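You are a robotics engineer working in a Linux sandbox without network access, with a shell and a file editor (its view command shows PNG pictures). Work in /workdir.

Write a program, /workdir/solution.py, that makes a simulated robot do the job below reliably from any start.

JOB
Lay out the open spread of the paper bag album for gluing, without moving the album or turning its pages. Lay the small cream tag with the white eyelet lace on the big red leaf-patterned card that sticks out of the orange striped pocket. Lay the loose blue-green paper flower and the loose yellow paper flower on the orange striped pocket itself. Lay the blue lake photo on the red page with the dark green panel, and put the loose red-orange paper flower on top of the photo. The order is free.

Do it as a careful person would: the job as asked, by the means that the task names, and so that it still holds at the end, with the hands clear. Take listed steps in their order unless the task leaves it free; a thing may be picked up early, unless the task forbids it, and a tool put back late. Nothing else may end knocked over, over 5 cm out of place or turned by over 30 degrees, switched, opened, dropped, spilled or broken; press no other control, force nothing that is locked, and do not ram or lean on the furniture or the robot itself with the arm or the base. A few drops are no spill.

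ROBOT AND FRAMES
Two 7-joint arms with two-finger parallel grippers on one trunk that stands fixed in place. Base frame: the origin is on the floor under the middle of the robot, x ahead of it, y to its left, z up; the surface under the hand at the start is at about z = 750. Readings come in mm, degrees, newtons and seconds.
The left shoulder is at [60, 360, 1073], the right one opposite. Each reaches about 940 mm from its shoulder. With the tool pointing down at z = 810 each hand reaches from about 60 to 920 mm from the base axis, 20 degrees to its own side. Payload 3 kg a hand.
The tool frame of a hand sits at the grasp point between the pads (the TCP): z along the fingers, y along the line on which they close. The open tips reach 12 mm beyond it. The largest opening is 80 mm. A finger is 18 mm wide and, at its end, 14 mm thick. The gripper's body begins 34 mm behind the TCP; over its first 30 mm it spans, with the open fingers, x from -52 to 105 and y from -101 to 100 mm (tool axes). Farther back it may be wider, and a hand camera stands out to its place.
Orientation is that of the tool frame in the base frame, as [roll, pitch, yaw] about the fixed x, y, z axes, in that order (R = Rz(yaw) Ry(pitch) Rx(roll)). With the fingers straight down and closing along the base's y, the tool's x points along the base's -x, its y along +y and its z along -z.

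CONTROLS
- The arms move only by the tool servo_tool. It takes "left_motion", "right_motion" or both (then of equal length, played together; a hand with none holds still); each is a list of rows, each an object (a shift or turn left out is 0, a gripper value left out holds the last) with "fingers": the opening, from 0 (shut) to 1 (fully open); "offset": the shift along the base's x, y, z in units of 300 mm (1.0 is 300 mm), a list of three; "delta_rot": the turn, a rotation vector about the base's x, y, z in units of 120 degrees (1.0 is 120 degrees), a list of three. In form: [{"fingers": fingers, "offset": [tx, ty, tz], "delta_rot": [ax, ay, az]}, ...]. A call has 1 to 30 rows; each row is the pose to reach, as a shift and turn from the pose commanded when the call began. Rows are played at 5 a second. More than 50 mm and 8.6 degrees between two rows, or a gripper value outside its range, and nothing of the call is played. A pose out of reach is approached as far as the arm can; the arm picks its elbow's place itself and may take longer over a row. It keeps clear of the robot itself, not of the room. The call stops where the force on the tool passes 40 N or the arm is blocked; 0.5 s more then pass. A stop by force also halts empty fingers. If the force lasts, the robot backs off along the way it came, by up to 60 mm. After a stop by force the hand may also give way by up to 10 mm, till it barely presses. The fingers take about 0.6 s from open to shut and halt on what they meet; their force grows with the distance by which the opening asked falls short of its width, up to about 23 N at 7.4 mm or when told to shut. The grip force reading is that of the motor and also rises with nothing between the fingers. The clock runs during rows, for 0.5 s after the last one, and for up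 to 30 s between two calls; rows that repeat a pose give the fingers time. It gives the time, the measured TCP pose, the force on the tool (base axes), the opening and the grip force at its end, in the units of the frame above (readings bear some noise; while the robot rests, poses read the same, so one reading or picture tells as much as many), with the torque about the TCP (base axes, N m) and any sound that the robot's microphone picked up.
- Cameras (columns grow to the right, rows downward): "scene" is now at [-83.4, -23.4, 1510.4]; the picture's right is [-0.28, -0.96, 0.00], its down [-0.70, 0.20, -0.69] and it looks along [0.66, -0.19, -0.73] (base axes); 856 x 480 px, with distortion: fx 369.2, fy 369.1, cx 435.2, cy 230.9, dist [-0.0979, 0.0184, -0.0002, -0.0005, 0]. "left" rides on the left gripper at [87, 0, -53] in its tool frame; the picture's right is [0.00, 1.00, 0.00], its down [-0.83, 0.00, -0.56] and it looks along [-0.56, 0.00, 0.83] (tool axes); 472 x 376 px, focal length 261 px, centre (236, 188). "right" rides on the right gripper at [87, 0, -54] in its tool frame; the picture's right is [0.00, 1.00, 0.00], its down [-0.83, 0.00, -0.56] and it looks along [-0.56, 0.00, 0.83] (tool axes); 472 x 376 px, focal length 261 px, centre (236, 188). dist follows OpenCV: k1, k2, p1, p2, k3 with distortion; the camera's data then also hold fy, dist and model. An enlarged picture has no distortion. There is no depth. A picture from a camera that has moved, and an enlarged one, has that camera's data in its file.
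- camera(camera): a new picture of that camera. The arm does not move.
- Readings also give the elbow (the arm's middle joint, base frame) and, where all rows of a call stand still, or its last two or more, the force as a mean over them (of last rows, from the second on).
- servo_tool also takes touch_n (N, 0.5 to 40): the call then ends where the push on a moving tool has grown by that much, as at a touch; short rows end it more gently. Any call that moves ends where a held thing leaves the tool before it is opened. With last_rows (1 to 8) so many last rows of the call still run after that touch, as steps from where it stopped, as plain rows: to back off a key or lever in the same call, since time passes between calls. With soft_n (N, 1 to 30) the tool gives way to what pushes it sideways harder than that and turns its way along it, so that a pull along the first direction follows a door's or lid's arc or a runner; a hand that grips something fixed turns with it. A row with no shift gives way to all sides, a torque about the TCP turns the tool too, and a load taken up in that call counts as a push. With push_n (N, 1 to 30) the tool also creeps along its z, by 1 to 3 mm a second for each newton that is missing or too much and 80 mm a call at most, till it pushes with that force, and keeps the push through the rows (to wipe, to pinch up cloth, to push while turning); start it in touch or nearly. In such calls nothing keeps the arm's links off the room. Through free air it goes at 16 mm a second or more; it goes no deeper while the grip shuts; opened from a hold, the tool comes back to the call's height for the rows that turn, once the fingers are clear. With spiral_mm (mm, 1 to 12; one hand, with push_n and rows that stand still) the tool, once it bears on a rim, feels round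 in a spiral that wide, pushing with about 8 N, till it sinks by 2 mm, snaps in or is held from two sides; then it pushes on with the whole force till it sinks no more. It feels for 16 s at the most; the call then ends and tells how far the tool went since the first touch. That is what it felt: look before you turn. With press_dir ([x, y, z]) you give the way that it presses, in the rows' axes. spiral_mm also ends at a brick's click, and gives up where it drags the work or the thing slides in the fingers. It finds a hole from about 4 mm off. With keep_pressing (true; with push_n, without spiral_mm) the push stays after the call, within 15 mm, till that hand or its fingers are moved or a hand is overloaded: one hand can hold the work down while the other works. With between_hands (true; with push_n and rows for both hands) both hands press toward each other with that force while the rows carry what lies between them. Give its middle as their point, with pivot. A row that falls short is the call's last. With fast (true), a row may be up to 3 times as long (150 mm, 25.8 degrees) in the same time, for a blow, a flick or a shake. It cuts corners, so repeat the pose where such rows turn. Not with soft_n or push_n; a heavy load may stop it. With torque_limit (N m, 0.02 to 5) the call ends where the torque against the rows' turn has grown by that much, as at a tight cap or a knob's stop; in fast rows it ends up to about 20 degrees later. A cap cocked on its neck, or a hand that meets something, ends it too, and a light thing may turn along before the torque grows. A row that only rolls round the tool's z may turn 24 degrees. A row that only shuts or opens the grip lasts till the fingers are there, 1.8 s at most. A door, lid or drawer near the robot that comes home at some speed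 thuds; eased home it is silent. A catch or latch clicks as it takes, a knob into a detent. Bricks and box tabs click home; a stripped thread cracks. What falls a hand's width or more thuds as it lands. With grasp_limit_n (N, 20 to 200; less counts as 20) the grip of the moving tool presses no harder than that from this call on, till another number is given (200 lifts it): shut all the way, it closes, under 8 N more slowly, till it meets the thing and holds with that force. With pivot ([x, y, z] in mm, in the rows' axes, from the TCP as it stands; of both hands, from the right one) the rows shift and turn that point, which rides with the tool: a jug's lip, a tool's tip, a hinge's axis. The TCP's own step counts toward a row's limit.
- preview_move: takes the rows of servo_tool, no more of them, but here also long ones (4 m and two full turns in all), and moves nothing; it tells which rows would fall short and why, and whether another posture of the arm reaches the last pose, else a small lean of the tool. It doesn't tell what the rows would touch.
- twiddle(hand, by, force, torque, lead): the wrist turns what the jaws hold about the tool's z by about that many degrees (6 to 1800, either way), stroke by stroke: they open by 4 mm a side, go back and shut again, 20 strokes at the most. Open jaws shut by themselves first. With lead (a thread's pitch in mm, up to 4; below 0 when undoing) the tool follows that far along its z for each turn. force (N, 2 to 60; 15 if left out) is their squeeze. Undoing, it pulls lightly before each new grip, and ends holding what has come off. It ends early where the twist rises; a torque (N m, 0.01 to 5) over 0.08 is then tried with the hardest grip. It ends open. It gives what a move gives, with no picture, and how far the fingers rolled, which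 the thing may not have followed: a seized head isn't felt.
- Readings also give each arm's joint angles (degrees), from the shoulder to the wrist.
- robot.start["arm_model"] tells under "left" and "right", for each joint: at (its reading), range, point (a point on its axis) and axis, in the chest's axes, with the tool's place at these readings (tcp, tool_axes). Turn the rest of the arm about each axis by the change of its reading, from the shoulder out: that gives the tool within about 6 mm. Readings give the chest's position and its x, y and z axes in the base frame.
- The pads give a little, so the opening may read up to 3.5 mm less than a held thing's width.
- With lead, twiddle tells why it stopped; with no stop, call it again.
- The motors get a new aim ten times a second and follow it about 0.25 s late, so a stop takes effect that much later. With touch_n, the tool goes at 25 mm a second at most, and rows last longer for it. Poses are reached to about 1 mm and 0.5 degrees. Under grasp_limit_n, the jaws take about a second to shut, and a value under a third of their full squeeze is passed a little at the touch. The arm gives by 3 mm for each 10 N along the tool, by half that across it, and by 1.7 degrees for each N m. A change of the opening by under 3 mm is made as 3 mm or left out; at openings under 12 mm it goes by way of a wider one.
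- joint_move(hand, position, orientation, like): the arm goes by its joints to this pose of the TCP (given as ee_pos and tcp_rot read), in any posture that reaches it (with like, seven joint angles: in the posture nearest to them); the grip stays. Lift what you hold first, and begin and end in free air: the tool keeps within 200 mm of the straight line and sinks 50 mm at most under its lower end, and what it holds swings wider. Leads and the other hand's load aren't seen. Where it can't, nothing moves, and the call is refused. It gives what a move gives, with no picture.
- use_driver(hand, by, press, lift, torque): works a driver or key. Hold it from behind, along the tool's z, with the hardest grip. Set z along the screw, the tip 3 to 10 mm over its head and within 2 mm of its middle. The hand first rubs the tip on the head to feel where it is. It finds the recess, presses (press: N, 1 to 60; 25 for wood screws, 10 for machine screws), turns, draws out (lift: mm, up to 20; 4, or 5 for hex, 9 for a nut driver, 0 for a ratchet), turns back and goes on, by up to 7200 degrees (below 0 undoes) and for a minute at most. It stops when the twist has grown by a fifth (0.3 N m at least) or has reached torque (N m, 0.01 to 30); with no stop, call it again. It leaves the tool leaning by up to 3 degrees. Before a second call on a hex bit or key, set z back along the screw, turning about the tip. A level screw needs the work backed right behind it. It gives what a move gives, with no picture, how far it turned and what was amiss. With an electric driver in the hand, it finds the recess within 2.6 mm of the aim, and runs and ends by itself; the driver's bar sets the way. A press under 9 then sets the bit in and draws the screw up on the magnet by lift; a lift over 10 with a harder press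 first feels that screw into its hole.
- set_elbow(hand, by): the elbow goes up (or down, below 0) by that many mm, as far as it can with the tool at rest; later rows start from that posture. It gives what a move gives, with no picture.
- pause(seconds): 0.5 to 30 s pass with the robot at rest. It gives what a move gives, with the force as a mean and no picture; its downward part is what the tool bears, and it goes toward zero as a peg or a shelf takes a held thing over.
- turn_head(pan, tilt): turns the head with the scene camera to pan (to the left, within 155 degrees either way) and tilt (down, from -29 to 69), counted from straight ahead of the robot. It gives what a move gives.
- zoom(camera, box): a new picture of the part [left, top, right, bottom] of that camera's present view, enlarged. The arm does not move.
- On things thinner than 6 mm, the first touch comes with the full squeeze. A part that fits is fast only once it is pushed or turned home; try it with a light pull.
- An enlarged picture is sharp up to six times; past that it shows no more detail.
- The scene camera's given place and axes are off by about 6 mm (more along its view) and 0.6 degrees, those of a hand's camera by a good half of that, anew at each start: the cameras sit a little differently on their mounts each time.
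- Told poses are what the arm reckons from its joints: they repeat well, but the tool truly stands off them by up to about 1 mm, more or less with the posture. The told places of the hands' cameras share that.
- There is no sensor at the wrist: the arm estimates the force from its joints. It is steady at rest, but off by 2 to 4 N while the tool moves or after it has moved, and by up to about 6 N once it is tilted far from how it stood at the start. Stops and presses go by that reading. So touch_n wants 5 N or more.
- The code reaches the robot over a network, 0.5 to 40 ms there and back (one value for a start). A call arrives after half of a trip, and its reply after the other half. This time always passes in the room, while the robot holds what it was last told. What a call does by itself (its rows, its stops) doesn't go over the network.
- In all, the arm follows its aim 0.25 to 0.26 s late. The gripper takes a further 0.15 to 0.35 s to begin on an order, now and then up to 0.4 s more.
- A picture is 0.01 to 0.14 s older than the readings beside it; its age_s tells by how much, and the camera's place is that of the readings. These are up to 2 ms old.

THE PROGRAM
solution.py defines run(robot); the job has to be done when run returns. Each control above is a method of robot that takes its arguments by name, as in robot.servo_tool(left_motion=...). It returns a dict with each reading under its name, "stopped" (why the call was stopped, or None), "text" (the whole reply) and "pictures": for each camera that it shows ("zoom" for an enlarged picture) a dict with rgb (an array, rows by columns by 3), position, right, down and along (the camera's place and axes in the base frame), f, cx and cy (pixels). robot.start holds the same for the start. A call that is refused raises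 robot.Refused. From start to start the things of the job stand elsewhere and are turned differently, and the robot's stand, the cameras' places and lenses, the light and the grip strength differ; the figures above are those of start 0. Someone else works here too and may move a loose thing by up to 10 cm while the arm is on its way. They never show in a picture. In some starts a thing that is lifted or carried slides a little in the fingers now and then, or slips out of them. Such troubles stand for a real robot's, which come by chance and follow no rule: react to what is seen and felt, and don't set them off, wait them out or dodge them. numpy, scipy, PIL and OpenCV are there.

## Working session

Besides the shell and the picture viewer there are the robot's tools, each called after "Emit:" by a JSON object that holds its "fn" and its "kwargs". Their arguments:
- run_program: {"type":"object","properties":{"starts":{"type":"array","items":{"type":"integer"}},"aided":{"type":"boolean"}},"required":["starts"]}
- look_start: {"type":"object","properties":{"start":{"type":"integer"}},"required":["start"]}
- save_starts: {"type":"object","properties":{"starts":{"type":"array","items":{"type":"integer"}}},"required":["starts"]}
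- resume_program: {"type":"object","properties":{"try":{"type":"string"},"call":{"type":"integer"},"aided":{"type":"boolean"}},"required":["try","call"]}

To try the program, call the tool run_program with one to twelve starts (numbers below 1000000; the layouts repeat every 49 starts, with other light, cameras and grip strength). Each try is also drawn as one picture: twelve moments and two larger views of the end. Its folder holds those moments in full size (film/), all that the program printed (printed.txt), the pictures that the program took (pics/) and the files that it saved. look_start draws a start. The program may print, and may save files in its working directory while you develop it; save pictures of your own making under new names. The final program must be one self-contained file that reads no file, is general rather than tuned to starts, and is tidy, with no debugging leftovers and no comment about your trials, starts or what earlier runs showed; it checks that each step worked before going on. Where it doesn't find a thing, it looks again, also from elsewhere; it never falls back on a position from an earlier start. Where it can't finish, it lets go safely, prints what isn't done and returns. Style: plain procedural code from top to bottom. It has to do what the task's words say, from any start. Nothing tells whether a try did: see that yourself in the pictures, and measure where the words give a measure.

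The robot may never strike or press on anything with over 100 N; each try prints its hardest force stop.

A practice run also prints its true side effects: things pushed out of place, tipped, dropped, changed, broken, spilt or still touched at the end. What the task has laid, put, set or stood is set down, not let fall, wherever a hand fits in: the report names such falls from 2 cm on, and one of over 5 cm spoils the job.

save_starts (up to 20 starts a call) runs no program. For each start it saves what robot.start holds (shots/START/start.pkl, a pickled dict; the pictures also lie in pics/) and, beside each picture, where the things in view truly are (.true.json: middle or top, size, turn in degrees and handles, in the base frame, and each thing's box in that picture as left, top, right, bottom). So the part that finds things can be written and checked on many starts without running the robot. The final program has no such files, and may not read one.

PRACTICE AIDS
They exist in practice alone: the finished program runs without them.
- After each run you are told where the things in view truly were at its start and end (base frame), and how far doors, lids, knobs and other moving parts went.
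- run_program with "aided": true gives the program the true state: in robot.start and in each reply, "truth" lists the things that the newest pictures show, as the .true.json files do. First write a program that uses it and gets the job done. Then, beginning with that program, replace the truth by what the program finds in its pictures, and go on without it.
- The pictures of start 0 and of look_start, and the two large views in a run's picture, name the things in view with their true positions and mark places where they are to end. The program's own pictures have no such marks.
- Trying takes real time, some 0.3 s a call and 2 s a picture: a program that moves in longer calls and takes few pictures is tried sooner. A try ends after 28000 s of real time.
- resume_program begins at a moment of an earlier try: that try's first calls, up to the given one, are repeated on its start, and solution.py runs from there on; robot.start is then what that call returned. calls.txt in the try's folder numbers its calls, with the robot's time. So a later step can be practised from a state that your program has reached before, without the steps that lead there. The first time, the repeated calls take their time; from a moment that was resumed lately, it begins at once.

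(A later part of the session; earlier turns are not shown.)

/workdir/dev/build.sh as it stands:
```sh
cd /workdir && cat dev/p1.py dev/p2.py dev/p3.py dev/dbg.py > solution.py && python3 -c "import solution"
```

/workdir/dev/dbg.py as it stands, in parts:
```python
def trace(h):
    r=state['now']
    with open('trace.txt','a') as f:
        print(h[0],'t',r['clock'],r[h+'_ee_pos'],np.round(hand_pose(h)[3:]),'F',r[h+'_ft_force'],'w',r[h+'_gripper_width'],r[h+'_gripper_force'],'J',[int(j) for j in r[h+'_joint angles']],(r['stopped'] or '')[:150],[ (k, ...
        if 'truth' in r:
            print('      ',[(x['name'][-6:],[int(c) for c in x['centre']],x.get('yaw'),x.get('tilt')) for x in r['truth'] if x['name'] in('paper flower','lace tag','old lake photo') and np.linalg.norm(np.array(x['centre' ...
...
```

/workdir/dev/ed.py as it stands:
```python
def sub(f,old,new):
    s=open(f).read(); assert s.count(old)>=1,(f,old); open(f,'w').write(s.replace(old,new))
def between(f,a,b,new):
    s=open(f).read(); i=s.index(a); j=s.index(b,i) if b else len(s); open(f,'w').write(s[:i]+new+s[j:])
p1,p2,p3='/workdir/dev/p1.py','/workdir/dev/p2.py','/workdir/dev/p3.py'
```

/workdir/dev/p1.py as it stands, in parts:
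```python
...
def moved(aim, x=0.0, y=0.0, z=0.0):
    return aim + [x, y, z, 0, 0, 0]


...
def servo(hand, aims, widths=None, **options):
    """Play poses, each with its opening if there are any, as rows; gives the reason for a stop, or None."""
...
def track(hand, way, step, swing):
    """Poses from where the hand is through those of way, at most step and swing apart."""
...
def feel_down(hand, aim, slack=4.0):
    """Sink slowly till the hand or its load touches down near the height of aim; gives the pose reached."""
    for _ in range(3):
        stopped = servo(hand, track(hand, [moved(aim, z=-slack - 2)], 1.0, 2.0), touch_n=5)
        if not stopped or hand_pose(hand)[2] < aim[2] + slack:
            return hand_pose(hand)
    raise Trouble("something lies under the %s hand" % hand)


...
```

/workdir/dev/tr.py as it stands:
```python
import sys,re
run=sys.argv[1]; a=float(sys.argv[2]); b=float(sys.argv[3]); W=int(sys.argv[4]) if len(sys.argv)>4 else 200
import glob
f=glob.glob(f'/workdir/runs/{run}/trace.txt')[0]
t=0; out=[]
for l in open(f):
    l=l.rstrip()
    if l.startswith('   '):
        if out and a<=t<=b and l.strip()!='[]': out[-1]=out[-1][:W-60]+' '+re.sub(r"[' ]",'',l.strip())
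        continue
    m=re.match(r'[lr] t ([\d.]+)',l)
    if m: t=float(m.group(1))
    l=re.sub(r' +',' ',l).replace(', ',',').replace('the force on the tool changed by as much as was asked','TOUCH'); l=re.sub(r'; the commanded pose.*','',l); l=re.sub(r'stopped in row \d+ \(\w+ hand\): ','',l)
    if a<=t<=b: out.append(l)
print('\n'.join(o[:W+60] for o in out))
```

Emit:
{"fn": "run_program", "kwargs": {"starts": [12,14,16,19,21,27], "aided": true}}

```text
start 12: the program ran to its end; ended at 249 s after 141 calls; force stops 0; side effects: none; picture: runs/023_start12/film.png
truly, at the start (base frame, mm): paper flower middle [642.0, 26.0, 752.0], turned -66.0 degrees; striped album page middle [860.0, -33.0, 782.0], turned to -0.0 degrees (shut 0.0, open 180.0); lace tag middle [510.0, -10.0, 751.0], turned 169.0 degrees; floral pull-out card middle [904.0, -112.0, 784.0], turned -66.0 degrees; old lake photo middle [556.0, 457.0, 750.0], turned 23.0 degrees; red album page middle [794.0, 113.0, 766.0], turned to 180.5 degrees (shut 0.0, open 180.0); paper flower middle [495.0, -332.0, 752.0], turned 102.0 degrees; paper flower middle [607.0, 133.0, 752.0], turned -107.0 degrees; chipboard card middle [745.0, 345.0, 750.0], turned -87.0 degrees; album tie middle [793.0, 231.0, 752.0]; album tie middle [812.0, 223.0, 752.0]; journal card middle [785.0, 129.0, 766.0], turned 114.0 degrees; album cover middle [792.0, 113.0, 756.0], turned to 180.5 degrees (shut 0.0, open 180.0); chipboard tag middle [735.0, 480.0, 750.0], turned -2.0 degrees; eyelet lace middle [456.0, -2.0, 754.0], its own corners [[485.0, 7.0, 759.0], [436.0, 19.0, 754.0], [426.0, -9.0, 755.0], [480.0, -23.0, 757.0]], 72% lying open; chipboard card middle [840.0, 350.0, 750.0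], turned -94.0 degrees
truly, at the end (base frame, mm): paper flower middle [851.0, -27.0, 790.0], turned -77.0 degrees; striped album page middle [860.0, -33.0, 782.0], turned to -0.0 degrees (shut 0.0, open 180.0); lace tag middle [875.0, -111.0, 785.0], turned -170.0 degrees; floral pull-out card middle [904.0, -112.0, 784.0], turned -66.0 degrees; old lake photo middle [792.0, 102.0, 769.0], turned -67.0 degrees; red album page middle [794.0, 113.0, 766.0], turned to 180.5 degrees (shut 0.0, open 180.0); paper flower middle [812.0, -43.0, 790.0], turned 122.0 degrees; paper flower middle [793.0, 99.0, 772.0], turned -86.0 degrees; colored pencil middle [535.0, 734.0, 753.0], turned -117.0 degrees; colored pencil middle [548.0, 801.0, 753.0], turned -103.0 degrees; rubber stamp middle [725.0, -475.0, 764.0], turned -84.0 degrees; embosser crank middle [747.0, -740.0, 867.0], turned to 0.0 degrees (shut 0.0, open 1800.0); torn blotted tag middle [728.0, 615.0, 750.0], turned -76.0 degrees; chipboard offcut middle [542.0, -848.0, 752.0], turned -42.0 degrees; colored pencil middle [556.0, 844.0, 753.0], turned -97.0 degrees; chipboard tag middle [735.0, 480.0, 750.0], turned -2.0 degrees
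truly, parts that move: striped album page turns from 0 (shut) to 180 (open) degrees: -0 at the start, -0 to -0 on the way, -0 at the end; red album page turns from 0 (shut) to 180 (open) degrees: 180.5 at the start, 180.5 to 180.5 on the way, 180.5 at the end; album cover turns from 0 (shut) to 180 (open) degrees: 180.5 at the start, 180.5 to 180.5 on the way, 180.5 at the end; olive album page turns from 0 (shut) to 180 (open) degrees: -0 at the start, -0 to -0 on the way, -0 at the end; brown album page turns from 0 (shut) to 180 (open) degrees: -0 at the start, -0 to -0 on the way, -0 at the end; embosser crank turns from 0 (shut) to 1800 (open) degrees: 0 at the start, 0 to 0 on the way, 0 at the end
All five things lie in their places.

start 14: the program ran to its end; ended at 240 s after 140 calls; force stops 0; side effects: none; picture: runs/023_start14/film.png
truly, at the start (base frame, mm): paper flower middle [657.0, 326.0, 752.0], turned 165.0 degrees; striped album page middle [860.0, 17.0, 782.0], turned to -0.0 degrees (shut 0.0, open 180.0); lace tag middle [572.0, -279.0, 751.0], turned -1.0 degrees; floral pull-out card middle [904.0, -62.0, 784.0], turned -66.0 degrees; old lake photo middle [461.0, 289.0, 750.0], turned -71.0 degrees; red album page middle [794.0, 163.0, 766.0], turned to 180.5 degrees (shut 0.0, open 180.0); paper flower middle [571.0, -78.0, 752.0], turned 100.0 degrees; paper flower middle [664.0, -9.0, 752.0], turned -78.0 degrees; eyelet lace middle [626.0, -277.0, 754.0], its own corners [[599.0, -291.0, 759.0], [650.0, -295.0, 754.0], [654.0, -265.0, 755.0], [598.0, -261.0, 757.0]], 72% lying open; journal card middle [785.0, 179.0, 766.0], turned 114.0 degrees; album tie middle [793.0, 281.0, 752.0]; chipboard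 card middle [745.0, 395.0, 750.0], turned -87.0 degrees; album cover middle [792.0, 163.0, 756.0], turned to 180.5 degrees (shut 0.0, open 180.0); album tie middle [812.0, 273.0, 752.0]; rubber stamp middle [725.0, -425.0, 764.0], turned -84.0 degrees; rubber stamp middle [785.0, -422.0, 764.0], turned -95.0 degrees
truly, at the end (base frame, mm): paper flower middle [847.0, 26.0, 790.0], turned 168.0 degrees; striped album page middle [860.0, 17.0, 782.0], turned to -0.0 degrees (shut 0.0, open 180.0); lace tag middle [872.0, -61.0, 786.0], turned -164.0 degrees; floral pull-out card middle [904.0, -61.0, 784.0], turned -66.0 degrees; old lake photo middle [791.0, 155.0, 769.0], turned -66.0 degrees; red album page middle [793.0, 163.0, 766.0], turned to 180.5 degrees (shut 0.0, open 180.0); paper flower middle [808.0, 8.0, 790.0], turned 98.0 degrees; paper flower middle [791.0, 156.0, 772.0], turned -48.0 degrees; colored pencil middle [535.0, 784.0, 753.0], turned -117.0 degrees; chipboard offcut middle [542.0, -798.0, 752.0], turned -42.0 degrees; chipboard offcut middle [540.0, -800.0, 750.0], turned -78.0 degrees; embosser crank middle [747.0, -690.0, 867.0], turned to 0.0 degrees (shut 0.0, open 1800.0); chipboard offcut middle [552.0, -808.0, 751.0], turned -112.0 degrees; rubber stamp middle [725.0, -425.0, 764.0], turned -84.0 degrees; chipboard tag middle [735.0, 530.0, 750.0], turned -2.0 degrees; colored pencil middle [548.0, 851.0, 753.0], turned -103.0 degrees
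truly, parts that move: striped album page turns from 0 (shut) to 180 (open) degrees: -0 at the start, -0 to -0 on the way, -0 at the end; red album page turns from 0 (shut) to 180 (open) degrees: 180.5 at the start, 180.5 to 180.5 on the way, 180.5 at the end; album cover turns from 0 (shut) to 180 (open) degrees: 180.5 at the start, 179.9 to 180.5 on the way, 180.5 at the end; embosser crank turns from 0 (shut) to 1800 (open) degrees: 0 at the start, 0 to 0 on the way, 0 at the end; olive album page turns from 0 (shut) to 180 (open) degrees: -0 at the start, -0 to -0 on the way, -0 at the end; brown album page turns from 0 (shut) to 180 (open) degrees: -0 at the start, -0 to -0 on the way, -0 at the end
All five things lie in their places.

start 16: the program ran to its end; ended at 251 s after 141 calls; force stops 0; side effects: none; picture: runs/023_start16/film.png
truly, at the start (base frame, mm): paper flower middle [478.0, -81.0, 752.0], turned -16.0 degrees; striped album page middle [860.0, 17.0, 782.0], turned to -0.0 degrees (shut 0.0, open 180.0); lace tag middle [456.0, -281.0, 751.0], turned -89.0 degrees; floral pull-out card middle [904.0, -62.0, 784.0], turned -66.0 degrees; old lake photo middle [497.0, 515.0, 750.0], turned 40.0 degrees; red album page middle [794.0, 163.0, 766.0], turned to 180.5 degrees (shut 0.0, open 180.0); paper flower middle [571.0, -160.0, 752.0], turned -103.0 degrees; paper flower middle [569.0, -66.0, 752.0], turned 178.0 degrees; album tie middle [809.0, -107.0, 753.0]; album tie middle [828.0, -130.0, 753.0]; grid craft mat middle [859.0, -129.0, 751.0], turned -90.0 degrees; rubber stamp middle [725.0, -425.0, 764.0], turned -84.0 degrees; rubber stamp middle [785.0, -422.0, 764.0], turned -95.0 degrees; eyelet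 lace middle [459.0, -335.0, 754.0], its own corners [[445.0, -309.0, 759.0], [443.0, -359.0, 754.0], [473.0, -363.0, 755.0], [475.0, -307.0, 757.0]], 72% lying open; olive album page middle [857.0, 17.0, 773.0], turned to -0.0 degrees (shut 0.0, open 180.0); brown album page middle [858.0, 17.0, 764.0], turned to -0.0 degrees (shut 0.0, open 180.0)
truly, at the end (base frame, mm): paper flower middle [861.0, 27.0, 790.0], turned 29.0 degrees; striped album page middle [860.0, 17.0, 782.0], turned to -0.0 degrees (shut 0.0, open 180.0); lace tag middle [874.0, -37.0, 786.0], turned -142.0 degrees; floral pull-out card middle [904.0, -62.0, 784.0], turned -66.0 degrees; old lake photo middle [791.0, 157.0, 769.0], turned -66.0 degrees; red album page middle [794.0, 163.0, 766.0], turned to 180.5 degrees (shut 0.0, open 180.0); paper flower middle [822.0, 10.0, 790.0], turned -98.0 degrees; paper flower middle [794.0, 157.0, 772.0], turned -144.0 degrees; colored pencil middle [535.0, 784.0, 753.0], turned -117.0 degrees; chipboard offcut middle [542.0, -798.0, 752.0], turned -42.0 degrees; chipboard offcut middle [540.0, -800.0, 750.0], turned -78.0 degrees; embosser crank middle [747.0, -690.0, 867.0], turned to 0.0 degrees (shut 0.0, open 1800.0); chipboard offcut middle [552.0, -808.0, 751.0], turned -112.0 degrees; rubber stamp middle [725.0, -425.0, 764.0], turned -84.0 degrees; chipboard tag middle [735.0, 530.0, 750.0], turned -2.0 degrees; colored pencil middle [548.0, 851.0, 753.0], turned -103.0 degrees
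truly, parts that move: striped album page turns from 0 (shut) to 180 (open) degrees: -0 at the start, -0 to -0 on the way, -0 at the end; red album page turns from 0 (shut) to 180 (open) degrees: 180.5 at the start, 180.5 to 180.5 on the way, 180.5 at the end; olive album page turns from 0 (shut) to 180 (open) degrees: -0 at the start, -0 to -0 on the way, -0 at the end; brown album page turns from 0 (shut) to 180 (open) degrees: -0 at the start, -0 to -0 on the way, -0 at the end; embosser crank turns from 0 (shut) to 1800 (open) degrees: 0 at the start, 0 to 0 on the way, 0 at the end; album cover turns from 0 (shut) to 180 (open) degrees: 180.5 at the start, 180.5 to 180.5 on the way, 180.5 at the end
All five things lie in their places.

start 19: the program ran to its end; ended at 262 s after 164 calls; force stops 2, the hardest at 40 N; side effects: none; picture: runs/023_start19/film.png
truly, at the start (base frame, mm): paper flower middle [429.0, 90.0, 752.0], turned -77.0 degrees; striped album page middle [760.0, -33.0, 782.0], turned to -0.0 degrees (shut 0.0, open 180.0); lace tag middle [501.0, -78.0, 751.0], turned -7.0 degrees; floral pull-out card middle [804.0, -112.0, 784.0], turned -66.0 degrees; old lake photo middle [510.0, 152.0, 750.0], turned -85.0 degrees; red album page middle [694.0, 113.0, 766.0], turned to 180.5 degrees (shut 0.0, open 180.0); paper flower middle [383.0, -77.0, 752.0], turned -136.0 degrees; paper flower middle [488.0, -142.0, 752.0], turned 30.0 degrees; chipboard card middle [645.0, 345.0, 750.0], turned -87.0 degrees; album tie middle [693.0, 231.0, 752.0]; album tie middle [712.0, 223.0, 752.0]; journal card middle [685.0, 129.0, 766.0], turned 114.0 degrees; rubber stamp middle [625.0, -475.0, 764.0], turned -84.0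 degrees; chipboard card middle [740.0, 350.0, 750.0], turned -94.0 degrees; album cover middle [692.0, 113.0, 756.0], turned to 180.5 degrees (shut 0.0, open 180.0); rubber stamp middle [685.0, -472.0, 764.0], turned -95.0 degrees
truly, at the end (base frame, mm): paper flower middle [770.0, -8.0, 790.0], turned -101.0 degrees; striped album page middle [760.0, -33.0, 782.0], turned to -0.0 degrees (shut 0.0, open 180.0); lace tag middle [787.0, -96.0, 786.0], turned -163.0 degrees; floral pull-out card middle [804.0, -111.0, 784.0], turned -66.0 degrees; old lake photo middle [684.0, 114.0, 769.0], turned -67.0 degrees; red album page middle [694.0, 113.0, 766.0], turned to 180.5 degrees (shut 0.0, open 180.0); paper flower middle [728.0, -27.0, 790.0], turned -145.0 degrees; paper flower middle [679.0, 121.0, 772.0], turned 40.0 degrees; colored pencil middle [435.0, 734.0, 753.0], turned -117.0 degrees; rubber stamp middle [625.0, -475.0, 764.0], turned -84.0 degrees; embosser crank middle [647.0, -740.0, 867.0], turned to 0.0 degrees (shut 0.0, open 1800.0); torn blotted tag middle [628.0, 615.0, 750.0], turned -76.0 degrees; chipboard tag middle [635.0, 480.0, 750.0], turned -2.0 degrees; colored pencil middle [448.0, 801.0, 753.0], turned -103.0 degrees; rubber stamp middle [685.0, -472.0, 764.0], turned -95.0 degrees; colored pencil middle [456.0, 844.0, 753.0], turned -97.0 degrees
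truly, parts that move: striped album page turns from 0 (shut) to 180 (open) degrees: -0 at the start, -0 to -0 on the way, -0 at the end; red album page turns from 0 (shut) to 180 (open) degrees: 180.5 at the start, 180.5 to 180.5 on the way, 180.5 at the end; album cover turns from 0 (shut) to 180 (open) degrees: 180.5 at the start, 179.4 to 180.5 on the way, 180.5 at the end; embosser crank turns from 0 (shut) to 1800 (open) degrees: 0 at the start, 0 to 0 on the way, 0 at the end; olive album page turns from 0 (shut) to 180 (open) degrees: -0 at the start, -0 to -0 on the way, -0 at the end; brown album page turns from 0 (shut) to 180 (open) degrees: -0 at the start, -0 to -0 on the way, -0 at the end; embosser pressure plate turns from 0 (shut) to 105 (open) degrees: -0 at the start, -0 to -0 on the way, -0 at the end
yellow flower: it slipped out of the fingers
All five things lie in their places.

start 21: the program ran to its end; ended at 262 s after 158 calls; force stops 0; side effects: none; picture: runs/023_start21/film.png
truly, at the start (base frame, mm): paper flower middle [455.0, -116.0, 752.0], turned 56.0 degrees; striped album page middle [810.0, -33.0, 782.0], turned to -0.0 degrees (shut 0.0, open 180.0); lace tag middle [468.0, -409.0, 751.0], turned 158.0 degrees; floral pull-out card middle [854.0, -112.0, 784.0], turned -66.0 degrees; old lake photo middle [452.0, 216.0, 750.0], turned 149.0 degrees; red album page middle [744.0, 113.0, 766.0], turned to 180.5 degrees (shut 0.0, open 180.0); paper flower middle [397.0, 6.0, 752.0], turned 53.0 degrees; paper flower middle [536.0, 31.0, 752.0], turned 79.0 degrees; journal card middle [735.0, 129.0, 766.0], turned 114.0 degrees; album tie middle [743.0, 231.0, 752.0]; album cover middle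 [742.0, 113.0, 756.0], turned to 180.5 degrees (shut 0.0, open 180.0); album tie middle [762.0, 223.0, 752.0]; chipboard card middle [695.0, 345.0, 750.0], turned -87.0 degrees; eyelet lace middle [417.0, -391.0, 754.0], its own corners [[447.0, -388.0, 759.0], [401.0, -366.0, 754.0], [386.0, -392.0, 755.0], [437.0, -416.0, 757.0]], 72% lying open; chipboard card middle [790.0, 350.0, 750.0], turned -94.0 degrees; olive album page middle [807.0, -33.0, 773.0], turned to -0.0 degrees (shut 0.0, open 180.0)
truly, at the end (base frame, mm): paper flower middle [823.0, -12.0, 790.0], turned 50.0 degrees; striped album page middle [810.0, -33.0, 782.0], turned to -0.0 degrees (shut 0.0, open 180.0); lace tag middle [838.0, -97.0, 786.0], turned -167.0 degrees; floral pull-out card middle [854.0, -112.0, 784.0], turned -66.0 degrees; old lake photo middle [735.0, 105.0, 769.0], turned 114.0 degrees; red album page middle [744.0, 113.0, 766.0], turned to 180.5 degrees (shut 0.0, open 180.0); paper flower middle [780.0, -30.0, 790.0], turned 29.0 degrees; paper flower middle [732.0, 104.0, 772.0], turned 112.0 degrees; colored pencil middle [485.0, 734.0, 753.0], turned -117.0 degrees; rubber stamp middle [675.0, -475.0, 764.0], turned -84.0 degrees; colored pencil middle [498.0, 801.0, 753.0], turned -103.0 degrees; embosser crank middle [697.0, -740.0, 867.0], turned to 0.0 degrees (shut 0.0, open 1800.0); torn blotted tag middle [678.0, 615.0, 750.0], turned -76.0 degrees; chipboard tag middle [685.0, 480.0, 750.0], turned -2.0 degrees; chipboard offcut middle [492.0, -848.0, 752.0], turned -42.0 degrees; colored pencil middle [506.0, 844.0, 753.0], turned -97.0 degrees
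truly, parts that move: striped album page turns from 0 (shut) to 180 (open) degrees: -0 at the start, -0 to -0 on the way, -0 at the end; red album page turns from 0 (shut) to 180 (open) degrees: 180.5 at the start, 180.5 to 180.5 on the way, 180.5 at the end; album cover turns from 0 (shut) to 180 (open) degrees: 180.5 at the start, 180.5 to 180.5 on the way, 180.5 at the end; olive album page turns from 0 (shut) to 180 (open) degrees: -0 at the start, -0 to -0 on the way, -0 at the end; embosser crank turns from 0 (shut) to 1800 (open) degrees: 0 at the start, 0 to 0 on the way, 0 at the end; brown album page turns from 0 (shut) to 180 (open) degrees: -0 at the start, -0 to -0 on the way, -0 at the end
All five things lie in their places.

start 27: the program ran to its end; ended at 256 s after 158 calls; force stops 0; side effects: none; picture: runs/023_start27/film.png
truly, at the start (base frame, mm): paper flower middle [639.0, 144.0, 752.0], turned -178.0 degrees; striped album page middle [860.0, 17.0, 782.0], turned to -0.0 degrees (shut 0.0, open 180.0); lace tag middle [590.0, -290.0, 751.0], turned -130.0 degrees; floral pull-out card middle [904.0, -62.0, 784.0], turned -66.0 degrees; old lake photo middle [538.0, 261.0, 750.0], turned -20.0 degrees; red album page middle [794.0, 163.0, 766.0], turned to 180.5 degrees (shut 0.0, open 180.0); paper flower middle [633.0, -148.0, 752.0], turned 16.0 degrees; paper flower middle [461.0, 101.0, 752.0], turned -169.0 degrees; eyelet lace middle [557.0, -333.0, 754.0], its own corners [[564.0, -304.0, 759.0], [529.0, -340.0, 754.0], [549.0, -363.0, 755.0], [587.0, -322.0, 757.0]], 72% lying open; chipboard card middle [745.0, 395.0, 750.0], turned -87.0 degrees; album tie middle [793.0, 281.0, 752.0]; journal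 card middle [785.0, 179.0, 766.0], turned 114.0 degrees; album tie middle [812.0, 273.0, 752.0]; album cover middle [792.0, 163.0, 756.0], turned to 180.5 degrees (shut 0.0, open 180.0); chipboard card middle [840.0, 400.0, 750.0], turned -94.0 degrees; rubber stamp middle [725.0, -425.0, 764.0], turned -84.0 degrees
truly, at the end (base frame, mm): paper flower middle [845.0, 25.0, 790.0], turned -158.0 degrees; striped album page middle [860.0, 17.0, 782.0], turned to -0.0 degrees (shut 0.0, open 180.0); lace tag middle [872.0, -64.0, 785.0], turned -155.0 degrees; floral pull-out card middle [904.0, -62.0, 784.0], turned -66.0 degrees; old lake photo middle [786.0, 161.0, 769.0], turned -66.0 degrees; red album page middle [794.0, 163.0, 766.0], turned to 180.5 degrees (shut 0.0, open 180.0); paper flower middle [800.0, 6.0, 790.0], turned 23.0 degrees; paper flower middle [783.0, 161.0, 772.0], turned -138.0 degrees; colored pencil middle [535.0, 784.0, 753.0], turned -117.0 degrees; chipboard offcut middle [542.0, -798.0, 752.0], turned -42.0 degrees; chipboard offcut middle [540.0, -800.0, 750.0], turned -78.0 degrees; embosser crank middle [747.0, -690.0, 867.0], turned to 0.0 degrees (shut 0.0, open 1800.0); chipboard offcut middle [552.0, -808.0, 751.0], turned -112.0 degrees; rubber stamp middle [725.0, -425.0, 764.0], turned -84.0 degrees; chipboard tag middle [735.0, 530.0, 750.0], turned -2.0 degrees; colored pencil middle [548.0, 851.0, 753.0], turned -103.0 degrees
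truly, parts that move: striped album page turns from 0 (shut) to 180 (open) degrees: -0 at the start, -0 to -0 on the way, -0 at the end; red album page turns from 0 (shut) to 180 (open) degrees: 180.5 at the start, 180.5 to 180.5 on the way, 180.5 at the end; album cover turns from 0 (shut) to 180 (open) degrees: 180.5 at the start, 180.1 to 180.5 on the way, 180.5 at the end; embosser crank turns from 0 (shut) to 1800 (open) degrees: 0 at the start, 0 to 0 on the way, 0 at the end; olive album page turns from 0 (shut) to 180 (open) degrees: -0 at the start, -0 to -0 on the way, -0 at the end; brown album page turns from 0 (shut) to 180 (open) degrees: -0 at the start, -0 to -0 on the way, -0 at the end
All five things lie in their places.
```

```bash
cd /workdir && grep -n "stopped in row\|left the tool" runs/023_start19/trace.txt | grep -v "changed by as much" | cut -c1-300; echo; python3 dev/tr.py 023_start16 30 75 170 | grep -v "^## survey"
```

```text
107:r t 106.3 [383.5, -77.8, 762.2] [41. -0.  0.] F [1.6, 0.1, 2.0] w 51.9 0.0 J [41, 22, 0, 148, 0, 9, 0] stopped in row 10 (right hand): the force on the tool passed its limit at 40 N (the readings are from after the stop); the commanded pose is now the m 
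115:r t 111.4 [456.0, -66.4, 827.4] [38. -0. -0.] F [0.8, 0.1, 0.6] w 21.7 0.0 J [37, 17, -1, 138, 0, 24, -1] stopped in row 4 (right hand): the held thing left the tool; the commanded pose is now the measured one 
141:r t 128.9 [410.2, -151.7, 762.1] [31. -0. -0.] F [0.8, 0.6, 1.9] w 51.9 0.1 J [31, 20, 0, 152, 0, 7, 0] stopped in row 10 (right hand): the force on the tool passed its limit at 40 N (the readings are from after the stop); the commanded pose is now the m 

r t 30.9 [569.6,-162.5,880.1] [141. 0. -0.] F [2.4,-1.4,0.0] w 79.9 0.0 J [19,16,2,128,-1,35,-119] [(flower,[571,-160,752],-103.0,0)]
## look {yellow flower:{at:[ 571.2 -158.4] score:0.92}}
## camera error [-1.9 -1.4 0. ]
r t 34.5 [400.5,-540.3,1019.9] [-25. -0. -0.] F [1.2,-1.1,0.0] w 79.9 0.0 J [-26,-24,-1,152,0,52,-2]
## plan {hand:right grasp:[ 454.6 -340. 763. 90. 0. 0. ] release:[892.3 -54.8 897.9 20.1 28.2 10.3] cost:36.0}
r t 38.8 [454.7,-339.7,880.5] [90. 0. -0.] F [1.9,-1.9,-0.9] w 79.9 0.1 J [0,-3,2,157,0,26,-86]
## look {tag:{at:[ 456.1 -276. ] yaw:90.0 score:961.0 size:[62. 42.] lace:[ 458.1 -330. ]}}
r t 41.1 [458.2,-330.2,790.6] [90. -0. 0.] F [1.3,-1.3,-1.0] w 45.9 0.1 J [1,14,2,154,-1,10,-84] [(cetag,[456,-281,751],-89.0,0)]
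## look {tag:{at:[ 456.1 -269. ] yaw:90.0 score:1085.0 size:[59. 44.] lace:[ 459.1 -323. ]}}
r t 42.3 [458.1,-330.0,770.0] [90. -0. -0.] F [2.2,-1.1,-0.3] w 45.9 0.2 J [3,18,0,153,-2,7,-83] [(cetag,[456,-281,751],-89.0,0)]
r t 45.1 [458.3,-330.0,762.5] [90. -0. -0.] F [3.1,-1.4,-0.8] w 45.9 0.0 J [3,20,0,153,-3,6,-83] TOUCH [(cetag,[456,-281,751],-89.0,0)]
r t 45.9 [458.3,-329.7,762.6] [90. -0. 0.] F [2.2,-0.2,0.0] w 45.9 0.1 J [1,20,1,153,-2,6,-84] [(cetag,[456,-281,751],-89.0,0)]
r t 47.6 [458.3,-329.8,762.6] [90. 0. 0.] F [2.5,-0.2,0.4] w 1.7 44.7 J [1,20,1,153,-2,6,-84] [(cetag,[456,-279,752],-88.0,1)]
r t 50.5 [457.1,-330.1,897.8] [90. -0. 0.] F [1.2,-1.1,-2.3] w 1.7 44.8 J [0,-6,4,156,1,30,-87] [(cetag,[445,-295,862],-65.0,47)]
r t 56.2 [893.1,-54.7,898.9] [20. 28. 10.] F [1.8,-0.7,-1.3] w 1.7 44.9 J [22,67,-3,46,4,36,-1] [(cetag,[921,-26,872],-127.0,45)]
r t 60.5 [833.4,-76.8,804.0] [20. 28. 11.] F [2.1,0.3,-0.4] w 1.7 45.2 J [21,60,-2,74,5,14,-3] [(cetag,[872,-44,795],-136.0,13)]
r t 61.7 [832.5,-76.7,804.4] [20. 28. 11.] F [2.4,-0.4,-1.3] w 39.6 0.0 J [22,60,-2,75,5,14,-3] [(cetag,[874,-37,786],-143.0,1)]
r t 62.8 [832.9,-76.7,834.4] [20. 28. 11.] F [3.2,-0.4,-1.8] w 39.6 0.0 J [22,56,-2,77,5,15,-3] [(cetag,[874,-37,786],-143.0,1)]
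r t 63.9 [795.1,-90.8,879.4] [20. 28. 11.] F [2.8,-0.6,-3.0] w 39.6 0.2 J [22,44,-2,92,5,12,-3]
r t 66.6 [399.7,-540.3,1020.0] [-25. 0. -0.] F [2.1,-0.7,-0.3] w 39.6 0.0 J [-27,-25,0,152,0,52,-2]
## plan {hand:left grasp:[475.1 -81.7 762.5 -46.8 0. -0. ] release:[ 8.549e+02 2.620e+01 8.072e+02 -1.400e+00 2.500e+01 -6.000e-01] cost:37.0}
l t 71.2 [474.9,-82.1,880.0] [-47. -0. 0.] F [0.4,2.2,-0.1] w 79.9 0.1 J [46,24,0,114,0,40,0] [(flower,[478,-81,752],-16.0,0)]
## look {blue-green flower:{at:[477.5 -81.1] score:0.98}}
l t 72.8 [478.2,-80.9,790.9] [-47. 0. 0.] F [-0.3,0.3,0.2] w 52.1 0.0 J [46,35,0,113,0,31,0] [(flower,[478,-81,752],-16.0,0),(flower,[571,-160,752],-103.0,0),(flower,[569,-66,752],178.0,0)]
## look {blue-green flower:{at:[479. -82.1] score:0.93}}
l t 74.0 [477.4,-80.7,769.4] [-47. 0. -0.] F [-0.1,0.2,0.2] w 52.1 0.0 J [46,37,0,113,0,28,0] [(flower,[478,-81,752],-16.0,0),(flower,[571,-160,752],-103.0,0),(flower,[569,-66,752],178.0,0)]
```

```bash
cd /workdir && python3 dev/tr.py 023_start19 100 136 170 | grep -v "^## survey"; grep -h "passed its limit" runs/0{17,18,19,20}*/trace.txt | cut -c1-200
```

```text
r t 101.3 [367.3,-73.3,879.5] [43. 0. -0.] F [2.7,-0.8,1.2] w 45.8 0.0 J [35,0,7,152,0,27,0] [(flower,[383,-77,752],-136.0,0)]
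## look {yellow flower:{at:[382.9 -77.2] score:0.88}}
r t 102.8 [383.1,-77.4,791.3] [41. -0. 0.] F [1.8,1.1,2.3] w 51.9 0.1 J [41,16,0,149,0,13,0] [(flower,[383,-77,752],-136.0,0),(flower,[488,-142,752],30.0,0)]
## look {yellow flower:{at:[383.1 -77.8] score:0.9}}
r t 104.0 [383.5,-77.5,769.4] [41. -0. -0.] F [1.6,0.3,2.6] w 51.9 0.0 J [41,20,0,148,0,10,0] [(flower,[383,-77,752],-136.0,0),(flower,[488,-142,752],30.0,0)]
r t 106.3 [383.5,-77.8,762.2] [41. -0. 0.] F [1.6,0.1,2.0] w 51.9 0.0 J [41,22,0,148,0,9,0] the force on the t [(flower,[383,-77,752],-136.0,0),(flower,[488,-142,752],30.0,0)]
r t 107.0 [383.4,-77.7,762.2] [41. -0. -0.] F [1.6,0.1,2.0] w 51.9 0.0 J [41,22,0,148,0,9,0] [(flower,[383,-77,752],-136.0,0),(flower,[488,-142,752],30.0,0)]
r t 108.5 [382.6,-77.0,762.1] [41. -0. -0.] F [1.9,0.3,1.4] w 33.4 18.2 J [41,22,0,148,0,9,0] [(flower,[382,-76,753],-137.0,0),(flower,[488,-142,752],30.0,0)]
r t 110.2 [382.7,-77.8,827.2] [41. -0. -0.] F [1.5,0.6,-0.4] w 33.4 18.4 J [40,10,0,150,0,19,0] [(flower,[382,-77,818],-137.0,0)]
r t 111.4 [456.0,-66.4,827.4] [38. -0. -0.] F [0.8,0.1,0.6] w 21.7 0.0 J [37,17,-1,138,0,24,-1] the held thing [(flower,[434,-69,752],-141.0,0),(flower,[488,-142,752],30.0,0)]
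r t 113.2 [455.6,-65.8,899.3] [38. -0. -0.] F [1.8,0.3,1.8] w 0.0 24.8 J [37,7,0,138,0,34,-1]
r t 115.8 [399.9,-540.0,1019.5] [-25. -0. 0.] F [3.3,-0.7,0.4] w 0.0 25.0 J [-27,-24,0,152,0,52,-3]
## plan {hand:right grasp:[420.1 -65.8 762.5 39.3 0. 0. ] release:[728.3 -27. 802. 26.5 0. 0. ] cost:0.0}
r t 119.3 [420.7,-65.1,880.0] [39. 0. 0.] F [1.9,-0.2,1.2] w 0.0 25.3 J [38,5,1,144,0,29,0] [(flower,[434,-69,752],-141.0,0)]
## look {yellow flower:{at:[433.6 -69. ] score:0.9}}
r t 120.7 [433.5,-69.3,790.8] [38. -0. -0.] F [1.8,-2.6,0.6] w 51.9 0.0 J [37,21,0,141,0,18,0] [(flower,[418,-122,753],-141.0,0),(flower,[488,-142,752],30.0,0)]
## look {yellow flower:{at:[ 419. -120.7] score:0.9}}
r t 122.0 [432.7,-69.0,879.8] [38. -0. 0.] F [1.0,0.4,0.6] w 51.9 0.1 J [36,6,1,142,0,30,0]
r t 122.9 [433.5,-68.2,879.8] [38. 0. -0.] F [0.1,-0.5,0.8] w 51.9 0.0 J [36,7,1,142,0,30,0]
## look {yellow flower:{at:[ 410.3 -151. ] score:0.9}}
r t 124.0 [410.4,-150.5,879.6] [31. -0. 0.] F [1.5,1.6,1.4] w 51.9 0.1 J [32,-1,-1,154,0,27,0] [(flower,[410,-152,752],-141.0,0)]
## look {yellow flower:{at:[ 409.9 -152.3] score:0.89}}
r t 125.4 [409.8,-152.8,790.9] [30. 0. -0.] F [0.4,0.9,0.7] w 51.9 0.2 J [31,14,-1,153,0,11,0] [(flower,[410,-152,752],-141.0,0),(flower,[488,-142,752],30.0,0)]
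r t 126.5 [409.9,-151.8,769.5] [30. -0. -0.] F [0.4,0.2,1.0] w 51.9 0.2 J [31,19,0,152,0,8,0] [(flower,[410,-152,752],-141.0,0),(flower,[488,-142,752],30.0,0)]
r t 128.9 [410.2,-151.7,762.1] [31. -0. -0.] F [0.8,0.6,1.9] w 51.9 0.1 J [31,20,0,152,0,7,0] the force on the [(flower,[410,-152,752],-141.0,0),(flower,[488,-142,752],30.0,0)]
r t 129.7 [410.1,-151.7,762.1] [31. -0. -0.] F [0.7,0.6,1.9] w 51.9 0.0 J [31,20,0,152,0,7,0] [(flower,[410,-152,752],-141.0,0),(flower,[488,-142,752],30.0,0)]
r t 131.2 [410.0,-152.7,762.2] [31. -0. -0.] F [1.1,0.6,2.1] w 34.0 19.0 J [31,20,0,152,0,7,0] [(flower,[410,-152,753],-141.0,0),(flower,[488,-142,752],30.0,0)]
r t 132.8 [409.6,-152.3,827.0] [31. -0. -0.] F [1.5,-0.7,-0.1] w 34.0 18.8 J [31,7,0,154,0,17,0] [(flower,[410,-152,817],-141.0,0),(flower,[488,-142,752],30.0,0)]
l t 101.6 [482.2, 166.8, 762.7] [-25.  -0.  -0.] F [-0.7, 1.6, -0.2] w 51.8 0.0 J [23, 25, 0, 141, -1, 13, 0] stopped in row 7 (left hand): the force on the tool passed its limit at 40 N (the readings
```

```bash
cd /workdir && python3 - <<'E'
exec(open('dev/ed.py').read())
sub(p1,'''    for _ in range(3):
        stopped = servo(hand, track(hand, [moved(aim, z=-slack - 2)], 1.0, 2.0), touch_n=5)
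''','''    for _ in range(3):
        stopped = servo(hand, track(hand, [moved(aim, z=-slack - 2)], slack / 8, 2.0), touch_n=5)
''')
import glob,re,numpy as np
for d in sorted(glob.glob('runs/0*')):
    if d<'runs/017' or d[5:8] in('021','022'): continue
    try: L=open(d+'/trace.txt').read().split('\n')
    except: continue
    last={}; ev=[]
    for i,l in enumerate(L):
        m=re.match(r'## (survey|look) (.*)',l)
        if not m: continue
        for name,x,y in re.findall(r'([a-z\- ]+):\{at:\[ *([-\d.]+) +([-\d.]+) *\]',m.group(2)):
            name=name.strip(); p=np.array([float(x),float(y)])
            if name in last and m.group(1)=='look' and name!='photo' and np.linalg.norm(p-last[name])>25: ev.append((name[:6],last[name].round().tolist(),p.round().tolist()))
            last[name]=p
    print(d[5:],ev,open(d+'/printed.txt').read().replace('All five things lie in their places.','OK').replace('\n','; '))
E
sh dev/build.sh
```

```text
017_start0 [] OK; 
018_start1 [] photo: the red-orange flower is no longer where it was; OK; 
018_start11 [] OK; 
018_start5 [('red-or', [543.0, -89.0], [506.0, -83.0])] tag: the tag is no longer where it was; tag: the tag is no longer where it was; tag: the tag is no longer where it was; tag: the tag is no longer where it was; tag: the tag is no longer where it was; tag: the tag is no longer where it was; tag: the tag is no longer where it was; Not done: tag; 
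018_start6 [] blue-green flower: stopped in row 6 (left hand): the held thing left the tool; the commanded pose is now the measured one; blue-green flower: stopped in row 10 (right hand): the held thing left the tool; the commanded pose is now the measured one; blue-green flower: stopped in row 5 (right hand): the held thing left the tool; the commanded pose is now the measured one; blue-green flower: stopped in row 6 (right hand): the held thing left the tool; the commanded pose is now the measured one; photo: the fingers did not catch the photo; photo: the photo is no longer where it was; photo: the photo is no longer where it was; photo: the photo is no longer where it was; photo: the photo is no longer where it was; photo: the photo is no longer where it was; Not done: photo, red-orange flower; 
019_start15 [] OK; 
019_start4 [('blue-g', [626.0, -64.0], [619.0, 22.0])] OK; 
019_start6 [('yellow', [500.0, -209.0], [532.0, -213.0])] tag: it is no longer where the right hand can take it; tag: it is no longer where the right hand can take it; photo: it slipped out of the fingers; red-orange flower: it slipped out of the fingers; OK; 
019_start9 [('blue-g', [448.0, -28.0], [473.0, -71.0])] OK; 
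020_start10 [] OK; 
020_start2 [('yellow', [518.0, -264.0], [473.0, -230.0])] OK; 
020_start3 [] OK; 
020_start5 [] photo: the left hand fell short of its aim; photo: the left hand fell short of its aim; OK; 
020_start7 [('blue-g', [418.0, 228.0], [414.0, 183.0])] OK; 
020_start8 [] OK; 
023_start12 [] OK; 
023_start14 [] OK; 
023_start16 [] OK; 
023_start19 [('yellow', [434.0, -69.0], [419.0, -121.0]), ('yellow', [419.0, -121.0], [410.0, -151.0])] yellow flower: it slipped out of the fingers; OK; 
023_start21 [] OK; 
023_start27 [] OK; 
```

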